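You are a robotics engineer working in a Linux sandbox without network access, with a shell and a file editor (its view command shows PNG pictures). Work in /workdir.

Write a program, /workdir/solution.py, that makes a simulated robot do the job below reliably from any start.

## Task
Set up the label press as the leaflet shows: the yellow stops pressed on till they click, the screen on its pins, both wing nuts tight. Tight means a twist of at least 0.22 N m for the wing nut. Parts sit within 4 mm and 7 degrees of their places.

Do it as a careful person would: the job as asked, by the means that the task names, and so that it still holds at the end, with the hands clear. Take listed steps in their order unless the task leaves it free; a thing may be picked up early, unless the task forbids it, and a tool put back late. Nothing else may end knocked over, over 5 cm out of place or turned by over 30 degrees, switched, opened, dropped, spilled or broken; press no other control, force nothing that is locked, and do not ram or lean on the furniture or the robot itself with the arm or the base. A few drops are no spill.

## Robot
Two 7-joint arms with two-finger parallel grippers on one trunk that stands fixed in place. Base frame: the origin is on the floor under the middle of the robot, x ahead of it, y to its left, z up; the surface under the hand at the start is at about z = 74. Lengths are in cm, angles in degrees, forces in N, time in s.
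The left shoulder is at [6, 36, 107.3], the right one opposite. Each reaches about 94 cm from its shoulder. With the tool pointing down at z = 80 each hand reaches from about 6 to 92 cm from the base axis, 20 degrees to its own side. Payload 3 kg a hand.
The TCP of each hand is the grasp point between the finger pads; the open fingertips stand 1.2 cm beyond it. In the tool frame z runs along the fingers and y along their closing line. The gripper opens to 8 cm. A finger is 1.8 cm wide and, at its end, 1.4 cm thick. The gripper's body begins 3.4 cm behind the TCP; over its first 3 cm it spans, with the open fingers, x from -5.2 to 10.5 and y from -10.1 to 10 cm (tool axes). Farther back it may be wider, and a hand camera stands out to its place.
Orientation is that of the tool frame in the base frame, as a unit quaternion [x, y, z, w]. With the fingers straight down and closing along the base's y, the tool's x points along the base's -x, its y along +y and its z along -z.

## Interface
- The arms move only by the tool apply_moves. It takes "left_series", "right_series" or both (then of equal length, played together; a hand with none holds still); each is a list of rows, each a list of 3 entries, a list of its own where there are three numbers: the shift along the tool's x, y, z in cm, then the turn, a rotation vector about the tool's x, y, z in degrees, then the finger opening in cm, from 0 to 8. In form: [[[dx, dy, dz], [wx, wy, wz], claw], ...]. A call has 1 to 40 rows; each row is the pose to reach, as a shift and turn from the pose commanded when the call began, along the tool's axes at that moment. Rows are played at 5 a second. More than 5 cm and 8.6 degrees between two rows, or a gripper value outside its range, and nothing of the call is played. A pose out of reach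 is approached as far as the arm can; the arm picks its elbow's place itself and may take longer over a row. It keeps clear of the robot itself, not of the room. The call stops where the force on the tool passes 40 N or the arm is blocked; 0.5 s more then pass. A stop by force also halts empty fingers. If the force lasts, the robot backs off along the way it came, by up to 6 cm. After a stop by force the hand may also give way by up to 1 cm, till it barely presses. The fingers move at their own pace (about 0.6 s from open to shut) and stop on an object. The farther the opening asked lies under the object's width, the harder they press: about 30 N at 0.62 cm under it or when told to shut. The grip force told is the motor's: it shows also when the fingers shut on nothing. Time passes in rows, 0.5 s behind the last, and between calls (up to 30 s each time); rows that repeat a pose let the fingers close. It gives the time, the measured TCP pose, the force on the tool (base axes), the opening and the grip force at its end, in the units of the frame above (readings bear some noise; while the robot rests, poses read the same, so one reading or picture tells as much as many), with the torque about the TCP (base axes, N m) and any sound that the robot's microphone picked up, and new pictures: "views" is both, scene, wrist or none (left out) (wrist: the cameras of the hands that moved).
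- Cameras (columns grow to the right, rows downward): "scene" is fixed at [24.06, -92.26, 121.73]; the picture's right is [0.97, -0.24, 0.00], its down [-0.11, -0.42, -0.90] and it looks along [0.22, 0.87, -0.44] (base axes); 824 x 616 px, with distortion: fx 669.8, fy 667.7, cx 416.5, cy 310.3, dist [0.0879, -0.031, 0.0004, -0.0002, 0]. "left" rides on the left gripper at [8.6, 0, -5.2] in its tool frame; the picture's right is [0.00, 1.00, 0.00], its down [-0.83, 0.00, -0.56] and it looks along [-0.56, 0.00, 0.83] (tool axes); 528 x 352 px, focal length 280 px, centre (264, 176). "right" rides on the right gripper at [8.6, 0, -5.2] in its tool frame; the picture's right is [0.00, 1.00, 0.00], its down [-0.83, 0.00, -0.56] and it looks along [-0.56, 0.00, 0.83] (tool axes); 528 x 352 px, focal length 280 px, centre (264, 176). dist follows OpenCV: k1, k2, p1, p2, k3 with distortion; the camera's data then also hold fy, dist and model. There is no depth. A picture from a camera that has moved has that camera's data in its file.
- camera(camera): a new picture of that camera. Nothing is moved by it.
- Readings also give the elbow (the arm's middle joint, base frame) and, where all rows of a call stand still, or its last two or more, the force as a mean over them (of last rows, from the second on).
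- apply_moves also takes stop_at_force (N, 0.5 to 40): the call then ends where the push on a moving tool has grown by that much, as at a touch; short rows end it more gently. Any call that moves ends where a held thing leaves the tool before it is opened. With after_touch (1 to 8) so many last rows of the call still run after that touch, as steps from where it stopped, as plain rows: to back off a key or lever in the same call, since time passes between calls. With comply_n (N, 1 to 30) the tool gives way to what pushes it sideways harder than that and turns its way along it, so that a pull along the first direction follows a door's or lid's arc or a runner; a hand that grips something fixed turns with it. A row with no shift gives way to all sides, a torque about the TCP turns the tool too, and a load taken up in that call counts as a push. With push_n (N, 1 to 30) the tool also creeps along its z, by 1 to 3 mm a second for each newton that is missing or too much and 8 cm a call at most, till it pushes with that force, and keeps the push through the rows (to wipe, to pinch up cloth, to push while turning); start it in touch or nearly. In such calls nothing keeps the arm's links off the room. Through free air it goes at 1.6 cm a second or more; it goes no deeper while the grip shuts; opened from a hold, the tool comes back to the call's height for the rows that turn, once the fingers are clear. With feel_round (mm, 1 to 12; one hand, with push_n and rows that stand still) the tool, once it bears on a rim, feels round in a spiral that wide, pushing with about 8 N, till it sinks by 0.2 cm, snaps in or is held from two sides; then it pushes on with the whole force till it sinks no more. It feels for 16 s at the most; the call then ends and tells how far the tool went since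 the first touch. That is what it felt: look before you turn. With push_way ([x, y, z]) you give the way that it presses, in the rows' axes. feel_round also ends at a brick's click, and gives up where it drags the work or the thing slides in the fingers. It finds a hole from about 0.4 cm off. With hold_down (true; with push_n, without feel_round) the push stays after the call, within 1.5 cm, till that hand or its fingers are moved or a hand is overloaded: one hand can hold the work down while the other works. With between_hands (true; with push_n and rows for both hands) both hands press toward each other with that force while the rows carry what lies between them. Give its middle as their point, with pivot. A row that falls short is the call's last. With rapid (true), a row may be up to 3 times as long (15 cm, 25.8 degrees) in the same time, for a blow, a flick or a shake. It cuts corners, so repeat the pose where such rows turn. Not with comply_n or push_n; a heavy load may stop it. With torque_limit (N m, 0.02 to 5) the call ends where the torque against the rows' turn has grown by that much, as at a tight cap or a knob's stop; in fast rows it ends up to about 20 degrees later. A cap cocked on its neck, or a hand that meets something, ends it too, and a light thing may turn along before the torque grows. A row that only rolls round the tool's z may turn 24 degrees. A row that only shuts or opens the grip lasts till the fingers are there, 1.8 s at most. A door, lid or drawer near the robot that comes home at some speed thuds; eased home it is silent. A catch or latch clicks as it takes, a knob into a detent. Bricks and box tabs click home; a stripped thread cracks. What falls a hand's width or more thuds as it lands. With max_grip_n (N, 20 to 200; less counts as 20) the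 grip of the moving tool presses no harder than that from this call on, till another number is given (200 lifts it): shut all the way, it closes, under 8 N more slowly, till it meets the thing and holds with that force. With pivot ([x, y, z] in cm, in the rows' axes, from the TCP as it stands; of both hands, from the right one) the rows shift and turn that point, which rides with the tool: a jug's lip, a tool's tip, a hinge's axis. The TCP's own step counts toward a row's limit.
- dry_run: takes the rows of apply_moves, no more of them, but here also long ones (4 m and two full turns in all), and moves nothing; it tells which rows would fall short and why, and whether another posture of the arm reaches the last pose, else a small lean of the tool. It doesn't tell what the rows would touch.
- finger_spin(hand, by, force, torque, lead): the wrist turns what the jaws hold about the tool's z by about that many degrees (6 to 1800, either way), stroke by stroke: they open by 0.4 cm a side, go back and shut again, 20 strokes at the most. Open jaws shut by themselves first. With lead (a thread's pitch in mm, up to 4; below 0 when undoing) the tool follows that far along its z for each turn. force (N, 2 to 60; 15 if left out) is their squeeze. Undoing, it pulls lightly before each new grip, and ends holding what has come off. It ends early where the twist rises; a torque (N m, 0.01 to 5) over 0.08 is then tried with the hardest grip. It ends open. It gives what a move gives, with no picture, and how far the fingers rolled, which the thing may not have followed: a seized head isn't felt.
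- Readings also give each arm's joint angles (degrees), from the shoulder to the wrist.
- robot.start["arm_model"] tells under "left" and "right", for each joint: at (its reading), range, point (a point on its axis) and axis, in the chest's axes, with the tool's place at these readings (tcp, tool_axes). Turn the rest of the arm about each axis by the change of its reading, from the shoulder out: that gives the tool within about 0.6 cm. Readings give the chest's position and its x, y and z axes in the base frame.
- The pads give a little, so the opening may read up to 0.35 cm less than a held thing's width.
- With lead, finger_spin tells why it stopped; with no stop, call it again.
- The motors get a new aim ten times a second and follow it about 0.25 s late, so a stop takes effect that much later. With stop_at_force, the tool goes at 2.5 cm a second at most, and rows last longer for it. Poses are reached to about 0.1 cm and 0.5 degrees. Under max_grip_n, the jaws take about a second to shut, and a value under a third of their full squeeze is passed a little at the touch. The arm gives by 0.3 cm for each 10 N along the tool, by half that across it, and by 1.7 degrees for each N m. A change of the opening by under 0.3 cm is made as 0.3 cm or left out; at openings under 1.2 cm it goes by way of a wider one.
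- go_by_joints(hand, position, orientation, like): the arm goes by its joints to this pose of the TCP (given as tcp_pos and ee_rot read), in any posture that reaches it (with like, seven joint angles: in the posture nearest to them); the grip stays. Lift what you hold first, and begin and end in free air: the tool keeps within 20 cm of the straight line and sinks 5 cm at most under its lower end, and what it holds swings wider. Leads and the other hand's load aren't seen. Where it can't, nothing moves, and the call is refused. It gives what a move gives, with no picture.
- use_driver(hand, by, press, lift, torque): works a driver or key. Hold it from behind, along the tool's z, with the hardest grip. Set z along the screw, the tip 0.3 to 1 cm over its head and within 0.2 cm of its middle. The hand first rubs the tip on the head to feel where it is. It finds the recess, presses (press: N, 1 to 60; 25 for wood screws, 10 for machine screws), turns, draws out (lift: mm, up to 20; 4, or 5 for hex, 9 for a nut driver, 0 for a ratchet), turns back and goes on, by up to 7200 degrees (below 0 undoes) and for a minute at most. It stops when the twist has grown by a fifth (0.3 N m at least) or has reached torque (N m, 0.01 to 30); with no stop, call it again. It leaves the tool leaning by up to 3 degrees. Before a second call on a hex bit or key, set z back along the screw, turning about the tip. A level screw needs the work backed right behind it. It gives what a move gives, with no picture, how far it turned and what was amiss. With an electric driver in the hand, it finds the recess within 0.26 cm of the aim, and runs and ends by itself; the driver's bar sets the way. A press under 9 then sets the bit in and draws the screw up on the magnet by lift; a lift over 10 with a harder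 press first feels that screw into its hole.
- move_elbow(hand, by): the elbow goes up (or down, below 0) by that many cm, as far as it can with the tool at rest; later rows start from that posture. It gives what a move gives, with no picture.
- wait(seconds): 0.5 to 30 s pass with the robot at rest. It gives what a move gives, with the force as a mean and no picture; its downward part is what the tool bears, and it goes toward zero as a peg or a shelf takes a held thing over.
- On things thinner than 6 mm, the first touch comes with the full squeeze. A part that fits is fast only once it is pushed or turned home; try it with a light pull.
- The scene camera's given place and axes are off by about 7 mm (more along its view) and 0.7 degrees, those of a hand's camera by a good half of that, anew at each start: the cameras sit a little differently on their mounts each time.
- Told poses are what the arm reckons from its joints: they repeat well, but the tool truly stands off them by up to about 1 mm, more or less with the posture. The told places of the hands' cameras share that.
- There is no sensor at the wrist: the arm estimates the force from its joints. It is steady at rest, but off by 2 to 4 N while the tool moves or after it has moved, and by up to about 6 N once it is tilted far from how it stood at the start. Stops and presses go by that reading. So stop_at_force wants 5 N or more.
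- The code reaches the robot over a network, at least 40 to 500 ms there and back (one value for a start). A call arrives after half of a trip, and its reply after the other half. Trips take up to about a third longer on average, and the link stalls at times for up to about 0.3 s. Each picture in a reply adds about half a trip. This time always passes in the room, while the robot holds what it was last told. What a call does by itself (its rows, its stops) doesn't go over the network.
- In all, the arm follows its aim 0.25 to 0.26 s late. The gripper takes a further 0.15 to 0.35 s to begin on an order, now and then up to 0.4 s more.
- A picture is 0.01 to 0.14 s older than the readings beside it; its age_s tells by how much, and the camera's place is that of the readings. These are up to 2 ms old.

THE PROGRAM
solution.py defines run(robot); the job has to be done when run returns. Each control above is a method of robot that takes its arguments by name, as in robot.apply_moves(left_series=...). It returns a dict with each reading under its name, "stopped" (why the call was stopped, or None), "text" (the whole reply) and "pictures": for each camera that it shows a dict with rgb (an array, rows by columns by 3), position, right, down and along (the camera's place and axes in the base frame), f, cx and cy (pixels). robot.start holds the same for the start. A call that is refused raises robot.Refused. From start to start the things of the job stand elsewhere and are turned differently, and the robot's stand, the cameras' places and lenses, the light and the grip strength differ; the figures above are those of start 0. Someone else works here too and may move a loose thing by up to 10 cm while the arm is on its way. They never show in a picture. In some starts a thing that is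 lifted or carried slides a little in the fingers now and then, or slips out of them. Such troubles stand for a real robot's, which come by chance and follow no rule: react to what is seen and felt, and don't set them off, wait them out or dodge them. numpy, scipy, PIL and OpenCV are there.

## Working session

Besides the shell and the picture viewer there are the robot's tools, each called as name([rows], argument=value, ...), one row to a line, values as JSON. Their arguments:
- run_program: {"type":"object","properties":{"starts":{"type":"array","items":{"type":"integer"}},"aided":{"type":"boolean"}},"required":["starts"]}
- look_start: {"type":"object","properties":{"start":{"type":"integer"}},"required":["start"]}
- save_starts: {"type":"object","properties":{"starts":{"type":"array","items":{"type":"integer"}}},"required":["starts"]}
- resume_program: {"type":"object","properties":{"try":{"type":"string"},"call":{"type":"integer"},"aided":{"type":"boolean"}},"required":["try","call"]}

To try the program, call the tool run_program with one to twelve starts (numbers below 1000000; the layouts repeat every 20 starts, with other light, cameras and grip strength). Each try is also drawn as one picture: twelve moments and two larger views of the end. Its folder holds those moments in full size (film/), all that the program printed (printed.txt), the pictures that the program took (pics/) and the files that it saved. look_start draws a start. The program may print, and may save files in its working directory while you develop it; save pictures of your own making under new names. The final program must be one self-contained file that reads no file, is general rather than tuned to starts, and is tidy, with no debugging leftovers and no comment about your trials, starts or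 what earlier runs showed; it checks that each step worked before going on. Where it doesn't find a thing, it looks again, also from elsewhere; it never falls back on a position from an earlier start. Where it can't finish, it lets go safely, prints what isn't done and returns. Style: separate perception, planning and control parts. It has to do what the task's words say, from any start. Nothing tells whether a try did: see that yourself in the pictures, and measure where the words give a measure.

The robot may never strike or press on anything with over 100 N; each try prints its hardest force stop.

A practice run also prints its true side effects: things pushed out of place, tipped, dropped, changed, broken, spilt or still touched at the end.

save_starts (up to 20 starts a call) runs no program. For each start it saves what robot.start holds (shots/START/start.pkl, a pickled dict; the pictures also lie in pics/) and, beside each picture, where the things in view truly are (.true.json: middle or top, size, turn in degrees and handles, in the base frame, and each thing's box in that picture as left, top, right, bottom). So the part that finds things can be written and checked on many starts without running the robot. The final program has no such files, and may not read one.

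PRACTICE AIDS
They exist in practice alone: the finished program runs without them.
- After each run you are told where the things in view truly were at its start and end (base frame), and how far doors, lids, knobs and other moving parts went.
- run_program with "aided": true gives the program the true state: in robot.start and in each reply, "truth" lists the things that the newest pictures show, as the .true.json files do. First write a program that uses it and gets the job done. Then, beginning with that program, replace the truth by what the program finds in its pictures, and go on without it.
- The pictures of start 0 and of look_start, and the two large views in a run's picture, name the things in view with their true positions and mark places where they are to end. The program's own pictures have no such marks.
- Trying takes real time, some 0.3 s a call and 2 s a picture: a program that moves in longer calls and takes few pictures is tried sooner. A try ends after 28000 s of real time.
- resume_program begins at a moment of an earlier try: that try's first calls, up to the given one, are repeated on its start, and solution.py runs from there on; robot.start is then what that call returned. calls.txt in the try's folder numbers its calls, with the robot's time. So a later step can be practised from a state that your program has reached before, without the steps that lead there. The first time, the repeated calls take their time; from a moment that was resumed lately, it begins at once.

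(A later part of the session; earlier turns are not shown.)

```bash
cd /workdir && wc -l src/*.py dev/*.py && cat src/00_head.py src/10_geometry.py src/20_kit.py
```

```text
   15 src/00_head.py
  150 src/10_geometry.py
   81 src/20_kit.py
  140 src/22_kinds.py
  191 src/30_perception.py
   92 src/32_detection.py
   64 src/33_things.py
   40 src/34_calibration.py
   97 src/40_planning.py
   66 src/50_control.py
    6 dev/build.py
   63 dev/edge0.py
   35 dev/explore_lib.py
   43 dev/fit_press.py
   29 dev/fit_press2.py
   18 dev/handeye.py
   49 dev/load.py
   14 dev/mont.py
   12 dev/prep.py
   36 dev/tri.py
   10 dev/x_hand.py
   31 dev/x_survey.py
 1282 total
"""Sets up the label press as its leaflet shows.

Lengths are in cm, angles in degrees, forces in N. Poses are 4 x 4 matrices.
The file has five parts: geometry, the kit's dimensions, perception, planning and control.
"""
import itertools
from dataclasses import dataclass, field
from functools import cached_property

import cv2
import numpy as np
from scipy import ndimage
from scipy.optimize import least_squares
from scipy.spatial.transform import Rotation


# ======================================================================================
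# Geometry
# ======================================================================================

AHEAD, ACROSS, UP = np.eye(3)


def shift(x=0.0, y=0.0, z=0.0):
    pose = np.eye(4)
    pose[:3, 3] = x, y, z
    return pose


def turn(x=0.0, y=0.0, z=0.0):
    """The pose that turns by this rotation vector."""
    pose = np.eye(4)
    pose[:3, :3] = cv2.Rodrigues(np.radians([float(x), float(y), float(z)]))[0]
    return pose


def flat_pose(x, y, z, yaw=0.0):
    return shift(x, y, z) @ turn(z=yaw)


def inverse(pose):
    result = np.eye(4)
    result[:3, :3] = pose[:3, :3].T
    result[:3, 3] = -pose[:3, :3].T @ pose[:3, 3]
    return result


def carry(pose, points):
    return np.asarray(points, float) @ pose[:3, :3].T + pose[:3, 3]


def rotation_vector(pose):
    return Rotation.from_matrix(pose[:3, :3]).as_rotvec(degrees=True)


def heading(vector):
    return np.degrees(np.arctan2(vector[1], vector[0]))


def wrap(angle, period=360.0):
    return (angle + period / 2) % period - period / 2


def unit(vector):
    return vector / np.linalg.norm(vector, axis=-1, keepdims=True)


def circle(radius, count):
    angles = np.linspace(0, 2 * np.pi, count, endpoint=False)
    return radius * np.c_[np.cos(angles), np.sin(angles)]


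def line_samples(start, end, spacing):
    """Points along a line, clear of its ends, with their directions."""
    count = int(np.clip(np.linalg.norm(end - start) / spacing + 0.37, 3, 24))
    steps = (np.arange(count)[:, None] + 0.75) / (count + 0.5)
    return np.c_[start + steps * (end - start), np.tile(unit(end - start), (count, 1))]


def ring_samples(x, y, z, radius, spacing):
    """Points round a level circle, with their directions."""
    way = circle(1.0, int(np.clip(2 * np.pi * radius / spacing + 0.37, 12, 48)))
    level = np.zeros(len(way))
    return np.c_[way * radius + (x, y), level + z, -way[:, 1], way[:, 0], level]


class Prism:
    """A convex, anticlockwise polygon drawn out along the z axis of its own frame."""

    def __init__(self, polygon, low, high, frame=np.eye(4)):
        self.polygon, self.low, self.high, self.frame = np.array(polygon, float), low, high, frame
        sides = unit(np.roll(self.polygon, -1, axis=0) - self.polygon)
        outward = np.c_[sides[:, 1], -sides[:, 0]]
        normals = np.vstack([np.c_[outward, np.zeros(len(sides))], UP, -UP])
        offsets = np.r_[(outward * self.polygon).sum(1), high, -low]
        self.normals = normals @ frame[:3, :3].T
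        self.offsets = offsets + self.normals @ frame[:3, 3]
        self.corners = carry(frame, [(x, y, z) for z in (low, high) for x, y in self.polygon])

    def distance(self, points):
        """Signed distance, never more than the true one."""
        return (points @ self.normals.T - self.offsets).max(-1)

    def hides(self, points, eye):
        """Which points lie behind or inside the prism for this eye."""
        depth = points @ self.normals.T - self.offsets + 0.015
        rate = (eye - points) @ self.normals.T
        crossing = -depth / np.where(np.abs(rate) < 1e-9, 1e-9, rate)
        enters = np.where(rate < 0, crossing, 0).max(1)
        leaves = np.where(rate >= 0, crossing, 1).min(1)
        return np.maximum(enters, 0) < leaves

    def outline(self, eye, spacing):
        count = len(self.polygon)
        bottom, top = self.corners[:count], self.corners[count:]
        pairs = [*zip(bottom, np.roll(bottom, -1, axis=0)), *zip(top, np.roll(top, -1, axis=0))]
        if count == 4:
            pairs += zip(bottom, top)
        return np.vstack([line_samples(a, b, spacing) for a, b in pairs])


class Cylinder(Prism):
    def __init__(self, x, y, radius, low, high):
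        super().__init__(circle(radius, 16) + (x, y), low, high)
        self.centre, self.radius = np.array([x, y]), radius

    def outline(self, eye, spacing):
        parts = [ring_samples(*self.centre, z, self.radius, spacing) for z in (self.low, self.high)]
        away = eye[:2] - self.centre
        spread = np.arccos(min(1.0, self.radius / (np.linalg.norm(away) + 1e-9)))
        for angle in np.arctan2(away[1], away[0]) + np.array([spread, -spread]):
            foot = self.centre + self.radius * np.array([np.cos(angle), np.sin(angle)])
            parts.append(line_samples(np.r_[foot, self.low], np.r_[foot, self.high], spacing))
        return np.vstack(parts)


def rectangle(xs, ys):
    (x0, x1), (y0, y1) = sorted(xs), sorted(ys)
    return np.array([(x0, y0), (x1, y0), (x1, y1), (x0, y1)], float)


def box(xs, ys, zs):
    return Prism(rectangle(xs, ys), *zs)


class Shape:
    """Solids, and the rims (x, y, z, radius) of their holes."""

    def __init__(self, solids, rims=(), spacing=0.3):
        self.solids, self.rims, self.spacing = list(solids), list(rims), spacing
        self.corners = np.vstack([solid.corners for solid in self.solids])
        self.middle = (self.corners.min(0) + self.corners.max(0)) / 2
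        self.radius = np.linalg.norm(self.corners - self.middle, axis=1).max()

    def outline(self, eye):
        """Points on the edges, each with its direction."""
        return np.vstack([solid.outline(eye, self.spacing) for solid in self.solids]
                         + [ring_samples(*rim, self.spacing / 2) for rim in self.rims])

    def hides(self, points, eye):
        return np.any([solid.hides(points, eye) for solid in self.solids], axis=0)

    def distance(self, points):
        return np.min([solid.distance(points) for solid in self.solids], axis=0)


# ======================================================================================
# The hand and the kit
# ======================================================================================

TABLE = 74.0
DOWN = turn(y=180)
MOUNT = shift(8.62, 0, -5.25) @ turn(y=-34.3) @ turn(z=90)
SIDEWAYS = turn(x=90)
FINGERTIP = 1.2


def fingers(opening, margin=0.0):
    """Both fingers in the tool frame."""
    solids = []
    for frame in (turn(z=90) @ SIDEWAYS, turn(z=-90) @ SIDEWAYS):
        inner = opening / 2 - margin
        outer = opening / 2 + 1.4 + margin
        tip = [(inner, -0.8), (outer, -0.8), (outer, FINGERTIP + margin), (inner, FINGERTIP + margin)]
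        shank = [(inner + 0.9, -4.2), (outer + 1.25, -4.2), (outer + 0.05, -0.6), (inner + 0.3, -0.6)]
        solids += [Prism(tip, -0.9 - margin, 0.9 + margin, frame), Prism(shank, -1.05 - margin, 1.05 + margin, frame)]
    return Shape(solids)


HAND = Shape([box((-2.0, 2.0), (-10.2, 10.2), (-12.5, -3.45)), box((-5.2, -2.0), (-1.6, 1.6), (-8.3, -4.55)),
              Prism([(7.5, -6.35), (9.3, -8.4), (11.2, -7.0), (9.7, -4.95)], -1.35, 1.35, SIDEWAYS),
              Prism([(2.0, -10.5), (8.5, -7.8), (8.1, -6.8), (2.0, -9.3)], -0.6, 0.6, SIDEWAYS)])
WRIST = Shape([Cylinder(0, 0, 3.4, -11.2, -9), Cylinder(0, 0, 4.7, -30, -11.2), box((-2, 2), (-10, 10), (-16, -12.5))])


# The press's frame lies on the table under the platen's middle; x points to the hinge.
BOARD_TOP, LEDGE_TOP, RAIL_TOP, TAIL_TOP = 1.5, 3.8, 5.8, 4.6
PIN_TOP, LEDGE_PIN_TOP, STUD_TOP, POST_TOP, RING_TOP, SLOT_TOP = 2.6, 5.0, 7.3, 8.0, 2.7, 4.0
STOP_PINS = [(3.0, 3.7), (-3.0, 3.7), (-5.3, 0.0)]
PLATEN_PINS = [(2.5, 0.0), (-2.5, 0.0)]
REST_PINS = [(-8.0, 5.0), (-8.0, -5.0)]
LEDGE_PINS = [(8.0, 3.5), (8.0, -3.5)]
STUDS = [(10.0, 5.0), (10.0, -5.0)]
POST, RING, SLOT = (16.6, 0.0), (-1.0, 12.0), (-1.0, -12.5)
CHAMFER = 0.14

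PRESS = Shape(
    [box((-10.46, 14.76), (-15.4, 15.4), (0, BOARD_TOP)),
     box((9.07, 13.97), (-8.19, 8.19), (3.3, RAIL_TOP - 0.06)),
     box((7.0, 9.07), (-8.19, 8.19), (3.33, LEDGE_TOP - 0.03)),
     box((13.97, 18.95), (-2.37, 2.37), (4.1, TAIL_TOP)),
     box((-6.37, 4.37), (-14.08, -10.92), (BOARD_TOP, SLOT_TOP - 0.06)),
     box((-5.6, 3.6), (-12.93, -12.07), (BOARD_TOP, SLOT_TOP - 0.06)),
     Cylinder(*RING, 2.93, BOARD_TOP, RING_TOP - 0.05),
     Cylinder(*POST, 0.39, TAIL_TOP, POST_TOP - CHAMFER)]
    + [box((12.0, 14.54), (8.56 * side, 9.85 * side), (BOARD_TOP, 5.46)) for side in (1, -1)]
    + [Cylinder(*pin, 0.33, BOARD_TOP, PIN_TOP - CHAMFER) for pin in STOP_PINS + PLATEN_PINS + REST_PINS]
    + [Cylinder(*pin, 0.28, LEDGE_TOP, LEDGE_PIN_TOP - CHAMFER) for pin in LEDGE_PINS]
    + [Cylinder(*stud, 0.29, RAIL_TOP, STUD_TOP - CHAMFER) for stud in STUDS],
    [(*RING, RING_TOP - 0.05, 2.58)] + [(x, y, BOARD_TOP, 0.4) for x in (-9.3, 13.6) for y in (-14.32, 14.32)],
    spacing=0.8)


# A part's frame lies under its middle as it stands when fitted.
STOP = Shape([Cylinder(0, 0, 0.675, 0, 2.17)], [(0, 0, 0, 0.36)])
PLATEN = Shape([box((-4.5, 4.5), (-2.9, 2.9), (0, 2))], [(*pin, 2, 0.4) for pin in PLATEN_PINS], 0.5)
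REST = Shape([Cylinder(0, 0, 1.09, 0, 2.27)], [(0, 0, 2.27, 0.43)])
SCREEN = Shape([box((7 * side, 9 * side), (-7.5, 7.5), (0, 2)) for side in (1, -1)]
               + [box((-7, 7), (5.5 * side, 7.5 * side), (0, 2)) for side in (1, -1)]
               + [box((-7, 7), (-5.5, 5.5), (0, 0.05))], [(*pin, 2, 0.38) for pin in LEDGE_PINS], 0.7)
BAR = Shape([box((-2.4, 2.4), (-7, 7), (0, 0.6))], [(0, y, 0.6, 0.38) for _, y in STUDS], 0.5)
WASHER = Shape([Cylinder(0, 0, 1.09, 0, 0.22)], [(0, 0, 0.22, 0.38)], 0.2)
WING = [(0.7, 0.32), (1.2, 0.38), (1.97, 1.15), (1.92, 1.9), (1.6, 2.1), (1.25, 1.98), (0.7, 1.15)]
NUT = Shape([Cylinder(0, 0, 0.75, 0, 1.18)] + [Prism(WING, -0.18, 0.18, turn(z=yaw) @ SIDEWAYS) for yaw in (90, -90)],
            [(0, 0, z, 0.32) for z in (0, 1.18)], 0.2)
WEIGHT = Shape([Cylinder(0, 0, 2.2, 0, 1.2)], [(0, 0, 1.2, 0.5)])
POT = Shape([Cylinder(0, 0, 2.5, 0, 4.7), Cylinder(0, 0, 2.6, 4.7, 5.65)])
SQUEEGEE = Shape([box((-4.5, 4.5), (-0.9, 0.9), (2.4, 6.05)), box((-4.5, 4.5), (-0.35, 0.35), (0, 2.4))], spacing=0.5)

# Things that are only in the way.
TRAY = Shape([box((-12.8, 12.8), (-2.4, 2.4), (0, 0.25))]
             + [box((-13, 13), (1.12 * side, 1.88 * side), (0.25, 1.2)) for side in (1, -1)], spacing=0.7)
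BLOCK = Shape([box((-5.4, 5.4), (-2.8, 2.8), (0, 0.3)), box((-5.4, 5.4), (-1.6, 1.6), (0.3, 3.05)),
               box((-4.6, 4.6), (-0.43, 0.43), (0.3, 3.05))], spacing=0.5)
LEAFLET = Shape([Prism([(0, 0), (0.4, 0), (14.4, 26.3), (14.0, 26.5)], -21, 21, SIDEWAYS), box((0.4, 19.3), (-21, 21), (0, 0.1))],
                spacing=1.5)
```

```bash
cd /workdir && cat src/22_kinds.py src/30_perception.py
```

```text
# ---- How each kind of thing looks, rests and can be held ----

@dataclass
class Patch:
    """A level face of one colour, at some height over the thing's support. A halo round it lacks that colour."""
    colour: str
    height: float
    polygon: np.ndarray
    halo: float = 0.0


@dataclass
class Stance:
    """A way of resting: the thing's pose over a spot on its support, and its look from above."""
    pose: np.ndarray
    patches: list
    period: float


@dataclass
class Grip:
    """The tool's pose in the thing's frame, and the width between the fingers."""
    pose: np.ndarray
    width: float


@dataclass(eq=False)
class Kind:
    name: str
    shape: Shape
    colour: str
    stances: list
    twins: int = 1
    grips: list = field(default_factory=list)
    count: int = 1

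    def __post_init__(self):
        self.turns = np.array([turn(z=360 * step / self.twins) for step in range(self.twins)])
        outline, grips = self.shape.outline(np.zeros(3))[:, :3], []
        for grip in self.grips:
            known = any(np.abs(self.turns @ other.pose - grip.pose).max((1, 2)).min() < 1e-3 for other in grips)
            if not known and HAND.distance(carry(inverse(grip.pose), outline)).min() > 0.3:
                grips.append(grip)
        self.grips = grips


def slab(length, width):
    return rectangle((-length / 2, length / 2), (-width / 2, width / 2))


def upright(patches, period):
    return Stance(np.eye(4), patches, period)


def tipped(shape, rotation, patches, period):
    corners = carry(rotation, shape.corners)
    middle = (corners.min(0) + corners.max(0)) / 2
    return Stance(shift(-middle[0], -middle[1], -corners[:, 2].min()) @ rotation, patches, period)


def grip_along(point, width, axis, back):
    """The fingers close along the axis at this point; the hand lies toward back."""
    pose = shift(*point)
    pose[:3, :3] = np.c_[np.cross(axis, -back), axis, -back]
    return Grip(pose, width)


def straight(points, width, axis=ACROSS, back=UP):
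    return [grip_along(point, width, side * axis, back) for point in points for side in (1, -1)]


def slanted(shape, point, width, axis, ups):
    """Grips that serve two stances, a quarter turn apart, with the hand leaning either way."""
    grips = []
    for (first, second), (angle, heights) in itertools.product(itertools.permutations(ups), [(52, (1.58, 1.8)), (58, (1.8, 1.62))]):
        lifts = [max(0, height - ((point - shape.corners) @ up).max()) * up for up, height in zip((first, second), heights)]
        back = np.cos(np.radians(angle)) * first + np.sin(np.radians(angle)) * second
        side = np.sign(np.cross(axis, -back) @ first)
        grips.append(grip_along(point + sum(lifts), width, side * axis, back))
    return grips


def barrel_grips(shape, width, height, ends):
    """Grips on a thing that stands on one of its ends or lies on its side."""
    middle, lying = shape.middle, max(0, FINGERTIP + 0.12 - np.abs(shape.corners[:, 0]).max())
    grips = straight([(lying, 0, height)], width, back=AHEAD)
    for end in ends:
        grips += straight([middle + 0.85 * end * UP], width, back=end * UP)
        grips += slanted(shape, np.array([0, 0, height]), width, ACROSS, [AHEAD, end * UP])
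    return grips


LYING, UPSIDE_DOWN = turn(y=90), turn(y=180)
NUT_OUTLINE = np.array([(-1.05, 0.75), (-0.7, 1.15), (0.1, 1.95), (0.9, 1.9), (1.0, 1.3), (0.1, 0.7)])
NUT_OUTLINE = np.vstack([NUT_OUTLINE, NUT_OUTLINE[::-1] * (1, -1)])
STOP_END = [Patch("yellow", height, circle(0.62, 16), 0.9) for height in (0.3, 2.0)]
SCREEN_FRAME = np.vstack([slab(18, 15), slab(18, 15)[:1], slab(14, 11)[:1], slab(14, 11)[::-1]])

STOPS = Kind("yellow stop", STOP, "yellow",
             [upright(STOP_END, 0), tipped(STOP, LYING, [Patch("yellow", 0.75, slab(2.15, 1.25), 0.9)], 180),
              tipped(STOP, UPSIDE_DOWN, STOP_END, 0)],
             24, barrel_grips(STOP, 1.35, 1.08, (1, -1)), 3)
PLATENS = Kind("platen", PLATEN, "pale", [upright([Patch("pale", 2, slab(9, 5.8), 2), Patch("other", 0, slab(9, 5.8), 2)], 180)],
               2, straight([(0, 0, 1.9)], 5.8))
RESTS = Kind("rubber rest", REST, "dark",
             [upright([Patch("dark", height, circle(1.08, 16), 1.2) for height in (0.1, 2.27)], 0),
              tipped(REST, LYING, [Patch("dark", 1.2, slab(2.3, 2.1), 1.2)], 180)],
             24, barrel_grips(REST, 2.18, 1.13, (1,)), 2)
SCREENS = Kind("screen", SCREEN, "other", [upright([Patch("green", 0, slab(12, 9), 2), Patch("wood", 2, SCREEN_FRAME, 2)], 180)],
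               1, straight([(0, 6.5, 1.9), (0, -6.5, 1.9)], 2.0) + straight([(-8, 0, 1.9), (8, 0, 1.9)], 2.0, AHEAD))
BARS = Kind("clamp bar", BAR, "pale", [upright([Patch("pale", 0.6, slab(4.8, 14), 2)], 180)],
            2, straight([(0, 0, FINGERTIP + 0.12)], 4.8, AHEAD))
WASHERS = Kind("washer", WASHER, "pale", [upright([Patch("pale", 0.22, circle(1.08, 16), 0.9)], 0)],
               24, straight([(0, 0, FINGERTIP + 0.04)], 2.18), 2)
NUTS = Kind("wing nut", NUT, "brass",
            [upright([Patch("brass", 1.3, slab(0.9, 3.8), 0.9)], 180), tipped(NUT, LYING, [Patch("brass", 0.85, NUT_OUTLINE, 0.8)], 360)],
            2, barrel_grips(NUT, 3.95, 1.3, (1,)), 2)
WEIGHTS = Kind("counterweight", WEIGHT, "dark", [upright([Patch("dark", height, circle(2.2, 24), 1.5) for height in (0.1, 1.2)], 0)],
               24, straight([(0, 0, FINGERTIP + 0.2)], 4.4), 2)
POTS = Kind("ink pot", POT, "other", [upright([Patch("red", 5.65, circle(2.6, 24), 1.5), Patch("other", 0, circle(2.4, 24))], 0)],
            24, straight([(0, 0, 5.4)], 5.2))
SQUEEGEES = Kind(
    "squeegee", SQUEEGEE, "other",
    [upright([Patch("wood", 5.9, slab(9, 1.7), 2), Patch("wood", 3, slab(9, 1.7), 2)], 180),
     tipped(SQUEEGEE, SIDEWAYS, [Patch("wood", 1.7, rectangle((-4.5, 4.5), (-3, 0.6)), 1.5),
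                                 Patch("green", 1.2, rectangle((-4.5, 4.5), (0.7, 3)), 1.5)], 360),
     tipped(SQUEEGEE, LYING, [Patch("wood", 9, rectangle((-0.6, 3), (-0.9, 0.9)), 1.5),
                              Patch("green", 9, rectangle((-3, -0.7), (-0.35, 0.35)), 1.0)], 360)],
    2, straight([(0, 0, 5.4)], 1.8) + straight([(0, 0.45, 3.02)], 6.05, UP, ACROSS) + straight([(3.5, 0, 4.2)], 1.8, ACROSS, AHEAD)
    + slanted(SQUEEGEE, np.array([2.6, 0, 4.3]), 1.8, ACROSS, [UP, AHEAD])
    + [grip for side in (1, -1) for grip in slanted(SQUEEGEE, np.array([2.2, 0, 3.02]), 6.05, UP, [side * ACROSS, AHEAD])])

PRESSES = Kind("press", PRESS, "other", [upright([Patch("red", RAIL_TOP, rectangle((8.5, 14), (-8.2, 8.2))),
                                                  Patch("wood", BOARD_TOP, rectangle((-10.4, 6), (-15.4, 15.4)), 2)], 360)])
LEAFLETS = Kind("leaflet", LEAFLET, "other", [upright([Patch("other", 0, rectangle((0, 4), (-21, 21))),
                                                       Patch("table", 0, rectangle((-2, 0), (-21, 21)))], 360)])
TRAYS = Kind("tray", TRAY, "other", [upright([Patch("other", 0.8, slab(26, 4.6), 1.5)], 180)])
BLOCKS = Kind("slotted block", BLOCK, "wood", [upright([Patch("wood", 0.3, slab(10.8, 5.6), 1.5), Patch("wood", 3, slab(10.8, 3.2))], 180)])

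# ======================================================================================
# Perception
# ======================================================================================

class Camera:
    """What has been learnt about a hand's camera at this start."""

    def __init__(self):
        self.correction = np.eye(4)
        self.bias = np.eye(4)
        self.table_colour = None


class View:
    """A picture from a hand's camera."""

    def __init__(self, picture, camera, opening):
        self.camera, self.opening = camera, opening
        self.rgb = np.asarray(picture["rgb"])
        self.size = np.array(self.rgb.shape[1::-1])
        self.focal = picture["f"]
        self.centre = np.array([picture["cx"], picture["cy"]]) - 0.5
        self.told = shift(*picture["position"])
        self.told[:3, :3] = Rotation.from_matrix(np.c_[picture["right"], picture["down"], picture["along"]]).as_matrix()

    @cached_property
    def contrast(self):
        root = np.sqrt(self.rgb.astype(np.float32) + 8)
        return cv2.GaussianBlur(2 * root - root.mean(2, keepdims=True), (0, 0), 0.6)

    @property
    def tints(self):
        red, green, blue = np.moveaxis(np.log(cv2.GaussianBlur(self.rgb.astype(np.float32), (0, 0), 0.7) + 6), 2, 0)
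        return np.dstack([red - green, blue - green, green])

    @cached_property
    def masks(self):
        return {colour: mask.astype(np.float16) for colour, mask in colour_masks(self).items()}

    @cached_property
    def rays(self):
        """The way in which each pixel looks."""
        pixels = np.dstack(np.meshgrid(*map(np.arange, self.size)))
        return (np.dstack([(pixels - self.centre) / self.focal, np.ones(pixels.shape[:2])]) @ self.pose[:3, :3].T).astype(np.float32)

    @cached_property
    def weight(self):
        """How finely each pixel shows the table: 1 from 30 cm."""
        nearness = np.maximum(-self.rays[..., 2], 0) * 30 / (self.pose[2, 3] - TABLE)
        return nearness ** 2 * (nearness > 0.4)

    @property
    def pose(self):
        return self.camera.bias @ self.told @ self.camera.correction

    @property
    def tool(self):
        return self.camera.bias @ self.told @ inverse(MOUNT)

    def project(self, points):
        """The pixels of these points, and their depths."""
        local = carry(inverse(self.pose), points)
        return self.centre + self.focal * local[..., :2] / np.maximum(local[..., 2:], 0.1), local[..., 2]

    def shows(self, pixels, depths, border=0):
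        return (depths > 2) & (pixels >= border).all(-1) & (pixels <= self.size - 1 - border).all(-1)

    def cover(self, shape, pose):
        """The pixels that a shape fills."""
        mask = np.zeros(self.rgb.shape[:2], np.uint8)
        for solid in shape.solids:
            pixels, depths = self.project(carry(pose, solid.corners))
            if depths.min() < 1 < depths.max():
                pixels, depths = self.project(carry(pose, solid.outline(solid.corners[0], 0.5)[:, :3]))
            pixels = pixels[depths > 1]
            if len(pixels) > 2:
                cv2.fillConvexPoly(mask, cv2.convexHull(np.round(pixels * 8).astype(np.int32)), 1, shift=3)
        return mask > 0

    @cached_property
    def finger_cover(self):
        return self.cover(fingers(self.opening, 0.25), self.tool)


# ---- Fitting a shape to the edges in pictures ----

class EdgeScan:
    """The picture's contrast across each visible edge point of a shape."""

    STEP = 0.5

    def __init__(self, view, shape, pose, reach, blockers):
        eye = view.pose[:3, 3]
        own_eye = carry(inverse(pose), eye)
        outline = shape.outline(own_eye)
        points = carry(pose, outline[:, :3])
        pixels, depths = view.project(points)
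        tangents = view.project(points + 0.01 * outline[:, 3:] @ pose[:3, :3].T)[0] - pixels
        keep = view.shows(pixels, depths, 4) & (np.linalg.norm(tangents, axis=1) * depths > 0.0025 * view.focal)
        for other, other_pose in [(shape, pose), (fingers(view.opening, 0.08), view.tool), *blockers]:
            back = inverse(other_pose)
            if keep.any():
                keep[keep] = ~other.hides(carry(back, points[keep]), carry(back, eye))
        self.count = int(keep.sum())
        if not self.count:
            return
        points, pixels, depths, tangents = points[keep], pixels[keep], depths[keep], unit(tangents[keep])
        normals = np.c_[-tangents[:, 1], tangents[:, 0]]
        slope = np.c_[normals * view.focal, -(normals * (pixels - view.centre)).sum(1)] / depths[:, None]
        slope = slope @ view.pose[:3, :3].T
        self.jacobian = np.c_[slope, np.radians(np.cross(points - pose[:3, 3], slope))]
        offsets = np.arange(-reach - 1, reach + 1.01, self.STEP)
        lanes = []
        for lane in (-1, 0, 1):
            grid = ((pixels + lane * tangents)[:, None] + offsets[:, None] * normals[:, None]).astype(np.float32)
            lanes.append(cv2.remap(view.contrast, grid[..., 0], grid[..., 1], cv2.INTER_CUBIC, None, cv2.BORDER_REPLICATE))
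        profile = sum(lanes) / 3
        self.offsets = offsets[1:-1]
        self.across = np.linalg.norm(profile[:, 2:] - profile[:, :-2], axis=2)
        self.along = np.linalg.norm(lanes[2] - lanes[0], axis=2)[:, 1:-1] / 2

    def votes(self, twists):
        """How well the edges would be met after each of these small moves."""
        response = np.sqrt(np.clip((self.across - self.along - 0.15) / 2.5, 0, 1))
        response = ndimage.gaussian_filter1d(response, 1.5, axis=1)
        columns = np.round((twists @ self.jacobian.T - self.offsets[0]) / self.STEP).astype(int)
        return response[np.arange(self.count), np.clip(columns, 0, len(self.offsets) - 1)].sum(1)

    def matches(self):
        """For each point: the offset of the likeliest edge, and how clear that edge is."""
        strength = self.across
        peaks = (strength[:, 1:-1] >= strength[:, 2:]) & (strength[:, 1:-1] > strength[:, :-2])
        merit = peaks * strength[:, 1:-1] * np.exp(-0.5 * (self.offsets[1:-1] / (0.6 * self.offsets[-2])) ** 2)
        rows, best = np.arange(self.count), merit.argmax(1) + 1
        before, peak, after = strength[rows, best - 1], strength[rows, best], strength[rows, best + 1]
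        nudge = np.clip(0.5 * (before - after) / np.minimum(before - 2 * peak + after, -1e-6), -1, 1)
        clarity = np.clip((peak - 0.5 * self.along[rows, best] - 0.3) / 1.2, 0, 1) * peaks.any(1)
        return self.offsets[best] + self.STEP * nudge, clarity


def twisted(pose, twist):
    """The pose after a shift and a turn about its own origin, both along the base's axes."""
    result = turn(*twist[3:]) @ pose
    result[:3, 3] = pose[:3, 3] + twist[:3]
    return result


def freedom(x=0.0, y=0.0, z=0.0, tilt=0.0, yaw=0.0):
    """The ways in which a fit may move, each as far as is to be expected."""
    ways = np.diag([x, y, z, tilt, tilt, yaw])
    return ways[ways.any(1)]


def scan_edges(views, shape, pose, reach, blockers):
    scans = [EdgeScan(view, shape, pose, reach, blockers) for view in views]
    return [scan for scan in scans if scan.count]


def search_pose(views, shape, pose, ways, blockers=()):
    """The best pose on a grid that spans up to three ways."""
    scans = scan_edges(views, shape, pose, 2, blockers)
    if not scans:
        return pose
    spans = np.max([np.abs(scan.jacobian @ ways.T).max(0) for scan in scans], axis=0)
    axes = [np.linspace(-1, 1, 2 * int(np.clip(span / 1.3, 1, 10)) + 1) for span in spans]
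    steps = np.array(list(itertools.product(*axes)))
    scans = scan_edges(views, shape, pose, int(min(np.linalg.norm(spans), 50)) + 3, blockers)
    votes = sum(scan.votes(steps @ ways) for scan in scans) * (1 - 0.03 * (steps ** 2).sum(1))
    return twisted(pose, steps[votes.argmax()] @ ways)


def fit_pose(views, shape, pose, ways, blockers=(), reaches=(4, 3, 2, 2)):
    """The pose that puts the shape's edges on those in the pictures, and the share of them that were met."""
    total, quality = np.zeros(len(ways)), 0.0
    for reach in reaches:
        scans = scan_edges(views, shape, pose, reach, blockers)
        if sum(scan.count for scan in scans) < 8:
            return pose, 0.0
        jacobian = np.vstack([scan.jacobian for scan in scans]) @ ways.T
        offsets, clarity = np.hstack([scan.matches() for scan in scans])
        step = np.zeros(len(ways))
        for _ in range(8):
            weights = clarity / (1 + ((offsets - jacobian @ step) / (0.3 * reach)) ** 2) ** 2
            normal = jacobian.T @ (jacobian * weights[:, None]) + np.eye(len(ways))
            step = np.linalg.solve(normal, jacobian.T @ (weights * offsets) - total)
        total += step
        pose = twisted(pose, step @ ways)
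        quality = np.mean((np.abs(offsets - jacobian @ step) < 1) * np.minimum(1, 2 * clarity))
    return pose, float(quality)
```

```bash
cd /workdir && cat src/32_detection.py src/33_things.py src/34_calibration.py
```

```text
# ---- Colours ----

def table_colour(views):
    """The table's colour for one camera, as the logarithms of red / green, blue / green and green."""
    pixels = np.vstack([view.tints[::4, ::4][~view.finger_cover[::4, ::4]] for view in views])
    blueness = pixels[:, 1] - pixels[:, 0]
    pixels = pixels[(blueness > 0.03) & (blueness < 0.6) & (pixels[:, 0] < 0.03) & (pixels[:, 1] > -0.02) & (pixels[:, 2] > 4)]
    return np.median(pixels, axis=0)


def ramp(values, start, end):
    return np.clip((values - start) / (end - start), 0, 1)


def colour_masks(view):
    """How surely each pixel has each of the colours that matter."""
    red, blue, light = np.moveaxis(view.tints - view.camera.table_colour.astype(np.float32), 2, 0)
    warmth = red - blue
    table = ramp(np.abs(warmth), 0.16, 0.08) * ramp(np.abs(red + blue), 0.16, 0.08) * ramp(light, -1.1, -0.8)
    yellow = ramp(blue + 1.3 * red, -0.2, -0.36) * ramp(blue, -0.45, -0.65) * ramp(red, -0.05, 0.05)
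    glint = ramp(light, 0.2, 0.35) * ramp(warmth, 0.1, 0.2) * ramp(red, 0.3, 0.22)
    return {
        "table": table,
        "other": 1 - table,
        "red": ramp(red + 0.8 * blue, 0.25, 0.4) * ramp(red, 0.35, 0.5),
        "wood": ramp(blue, -0.25, -0.35) * ramp(red, 0.15, 0.25) * ramp(red + 0.8 * blue, 0.4, 0.25) * (1 - yellow),
        "yellow": yellow,
        "brass": np.maximum(yellow, glint),
        "green": ramp(red, -0.2, -0.35) * ramp(blue, 0.1, 0.0),
        "pale": ramp(warmth, 0.06, 0.12) * ramp(warmth, 0.62, 0.5) * ramp(light, -0.7, -0.4) * ramp(red, -0.05, 0.0),
        "dark": np.maximum(ramp(light, -0.6, -0.9), ramp(red, 0.02, 0.07) * ramp(light, 0.0, -0.25))
                * ramp(warmth, 0.4, 0.27) * ramp(red, -0.2, -0.1),
    }


# ---- Finding things in a chart of the table ----

class Chart:
    """Views laid over each other on a grid, as seen from above."""

    def __init__(self, views, low, high, cell, blockers=()):
        self.views, self.low, self.cell = views, np.array(low, float), cell
        self.weights = [view.weight * ~np.any([view.finger_cover] + [view.cover(*blocker) for blocker in blockers], axis=0)
                        for view in views]
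        self.size = np.ceil((np.array(high) - low) / cell).astype(int)
        self.points = self.low + cell * np.dstack(np.meshgrid(*map(np.arange, self.size)))
        self.layers = {}

    def lay(self, view, image, height):
        """A picture as it falls on the level plane at this height."""
        back = inverse(view.pose)
        lens = np.array([[view.focal, 0, view.centre[0]], [0, view.focal, view.centre[1]], [0, 0, 1]])
        plane = np.c_[back[:3, :2] * self.cell, carry(back, (*self.low, height))]
        return cv2.warpPerspective(image.astype(np.float32), lens @ plane, tuple(self.size),
                                   flags=cv2.INTER_LINEAR | cv2.WARP_INVERSE_MAP)

    def layer(self, colour, height):
        """The share of the views that show this colour at each cell, and how well the cell is seen."""
        if (colour, height) not in self.layers:
            seen = sum(self.lay(view, weight, height) for view, weight in zip(self.views, self.weights))
            shown = sum(self.lay(view, weight * view.masks[colour], height) for view, weight in zip(self.views, self.weights))
            self.layers[colour, height] = shown / (seen + 1e-3), seen
        return self.layers[colour, height]

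    def stencil(self, patch, yaw):
        """A patch's inside and the halo round it."""
        corners = patch.polygon @ turn(z=yaw)[:2, :2].T / self.cell
        half = int(np.abs(corners).max() + patch.halo / self.cell) + 2
        inside = np.zeros((2 * half + 1,) * 2, np.uint8)
        cv2.fillPoly(inside, [np.round((corners + half) * 16).astype(np.int32)], 1, shift=4)
        gap = cv2.distanceTransform(1 - inside, cv2.DIST_L2, 3) * self.cell
        return inside.astype(np.float32), ((gap > 0.4 * patch.halo) & (gap <= patch.halo)).astype(np.float32)

    def score(self, patches, support, yaw):
        total = 0.0
        for patch in patches:
            layer = self.layer(patch.colour, support + patch.height)[0]
            inside, halo = self.stencil(patch, yaw)
            total = total + cv2.filter2D(layer, -1, inside / inside.sum() - halo / max(1, halo.sum()), borderType=cv2.BORDER_CONSTANT)
        return total / len(patches)

    def find(self, patches, support, yaws, spacing, count=6, least=0.3):
        """The best places for a thing with these patches: (score, pose)."""
        scores = np.array([self.score(patches, support, yaw) for yaw in yaws])
        best, found = scores.max(0), []
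        while len(found) < count and best.max() > least:
            cell = np.unravel_index(best.argmax(), best.shape)
            found.append((best[cell], flat_pose(*self.points[cell], support, yaws[scores[(slice(None), *cell)].argmax()])))
            best[np.linalg.norm(self.points - self.points[cell], axis=2) < spacing] = 0
        return found


@dataclass(eq=False)
class Thing:
    kind: Kind
    pose: np.ndarray
    quality: float = 0.0
    fitted: bool = False

    @property
    def body(self):
        return self.kind.shape, self.pose

    @property
    def middle(self):
        return carry(self.pose, self.kind.shape.middle)


def views_of(views, point, count):
    """The views that show this point most finely."""
    ranked = []
    for view in views:
        pixel, depth = view.project(point)
        if view.shows(pixel, depth, 8) and not view.finger_cover[int(pixel[1]), int(pixel[0])]:
            ranked.append((np.linalg.norm(point - view.pose[:3, 3]), view))
    return [view for _, view in sorted(ranked, key=lambda entry: entry[0])[:count]]


def colour_share(views, kind, pose, blockers):
    """How much of the thing's outline is filled with its colour."""
    shown = total = 0.0
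    for view in views:
        inside = view.cover(kind.shape, pose) & ~view.finger_cover
        for shape, place in blockers:
            if inside.any() and shape.hides(carry(inverse(place) @ pose, [kind.shape.middle]), carry(inverse(place), view.pose[:3, 3]))[0]:
                inside &= ~view.cover(shape, place)
        shown, total = shown + view.masks[kind.colour][inside].sum(dtype=float), total + inside.sum()
    return shown / max(total, 1)


def settle(views, kind, pose, blockers, span=0.4):
    """A thing that rests on something level, fitted to the views."""
    spin = 0 if kind.twins > 2 and abs(pose[2, 2]) > 0.9 else min(12.0, 30 / kind.shape.radius)
    pose = search_pose(views, kind.shape, pose, freedom(span, span, yaw=spin), blockers)
    pose, quality = fit_pose(views, kind.shape, pose, freedom(0.3, 0.3, yaw=spin), blockers, (3, 2, 2))
    return Thing(kind, pose, quality * min(1.0, 1.25 * colour_share(views, kind, pose, blockers)))


def find_things(chart, kind, supports, blockers, count):
    """What the chart offers of this kind, the likeliest first."""
    found = []
    for stance, support in itertools.product(kind.stances, supports):
        yaws = np.arange(0, stance.period, min(20, 60 // kind.shape.radius)) if stance.period else [0]
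        for score, place in chart.find(stance.patches, support, yaws, 0.9 * kind.shape.radius, count + 2):
            pose = place @ stance.pose
            thing = settle(views_of(chart.views, carry(pose, kind.shape.middle), 4), kind, pose, blockers, chart.cell + 0.15)
            thing.score = score
            thing.quality *= np.sqrt(min(1.0, 1.25 * score))
            found.append(thing)
    best = []
    for thing in sorted(found, key=lambda thing: -thing.quality):
        if all(np.linalg.norm(thing.middle - other.middle) > 0.9 * kind.shape.radius for other in best):
            best.append(thing)
    return best


# ---- How a camera sits on its hand ----

def small_pose(values):
    return shift(*values[:3]) @ turn(*values[3:])


def pose_error(pose):
    return np.r_[pose[:3, 3], rotation_vector(pose)]


def sight_press(view, press, rough):
    """Where a single view shows the press, or None."""
    for height in (0, -0.7, 0.7, -1.4, 1.4, -2.1, 2.1) if rough else (0,):
        guess = search_pose([view], PRESS, shift(z=height) @ press, freedom(1.8, 1.8, yaw=2.5)) if rough else press
        pose, quality = fit_pose([view], PRESS, guess, freedom(1, 1, 1, 1.5, 1.5), reaches=(7, 5, 3, 2, 2) if rough else (4, 2, 2))
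        if quality > 0.6:
            return pose
    return None


def calibrate(camera, views, press):
    """Corrects the camera by its views of the press from many sides. Gives the press's pose, or None if they disagree."""
    middle = shift(3, 0, 2)
    for rough in (True, False, False):
        poses = [sight_press(view, press, rough) for view in views]
        sightings = [(view.told, inverse(view.pose) @ pose @ middle) for view, pose in zip(views, poses) if pose is not None]
        if len(sightings) < 4:
            return None
        level = flat_pose(*press[:2, 3], TABLE, heading(press[:, 0]))

        def errors(values):
            back, correction = inverse(level @ small_pose(values[6:]) @ middle), small_pose(values[:6])
            misses = [pose_error(back @ told @ correction @ seen) / [0.03, 0.03, 0.03, 0.1, 0.1, 0.07] for told, seen in sightings]
            return np.r_[np.ravel(misses), values / [0.6, 0.6, 1.0, 0.8, 0.8, 0.8, 5, 5, 0.08, 0.1, 0.1, 10]]

        result = least_squares(errors, np.zeros(12), loss="soft_l1", f_scale=1.5)
        camera.correction, press = small_pose(result.x[:6]), level @ small_pose(result.x[6:])
    return press if np.median(np.abs(result.fun)) < 2 else None
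```

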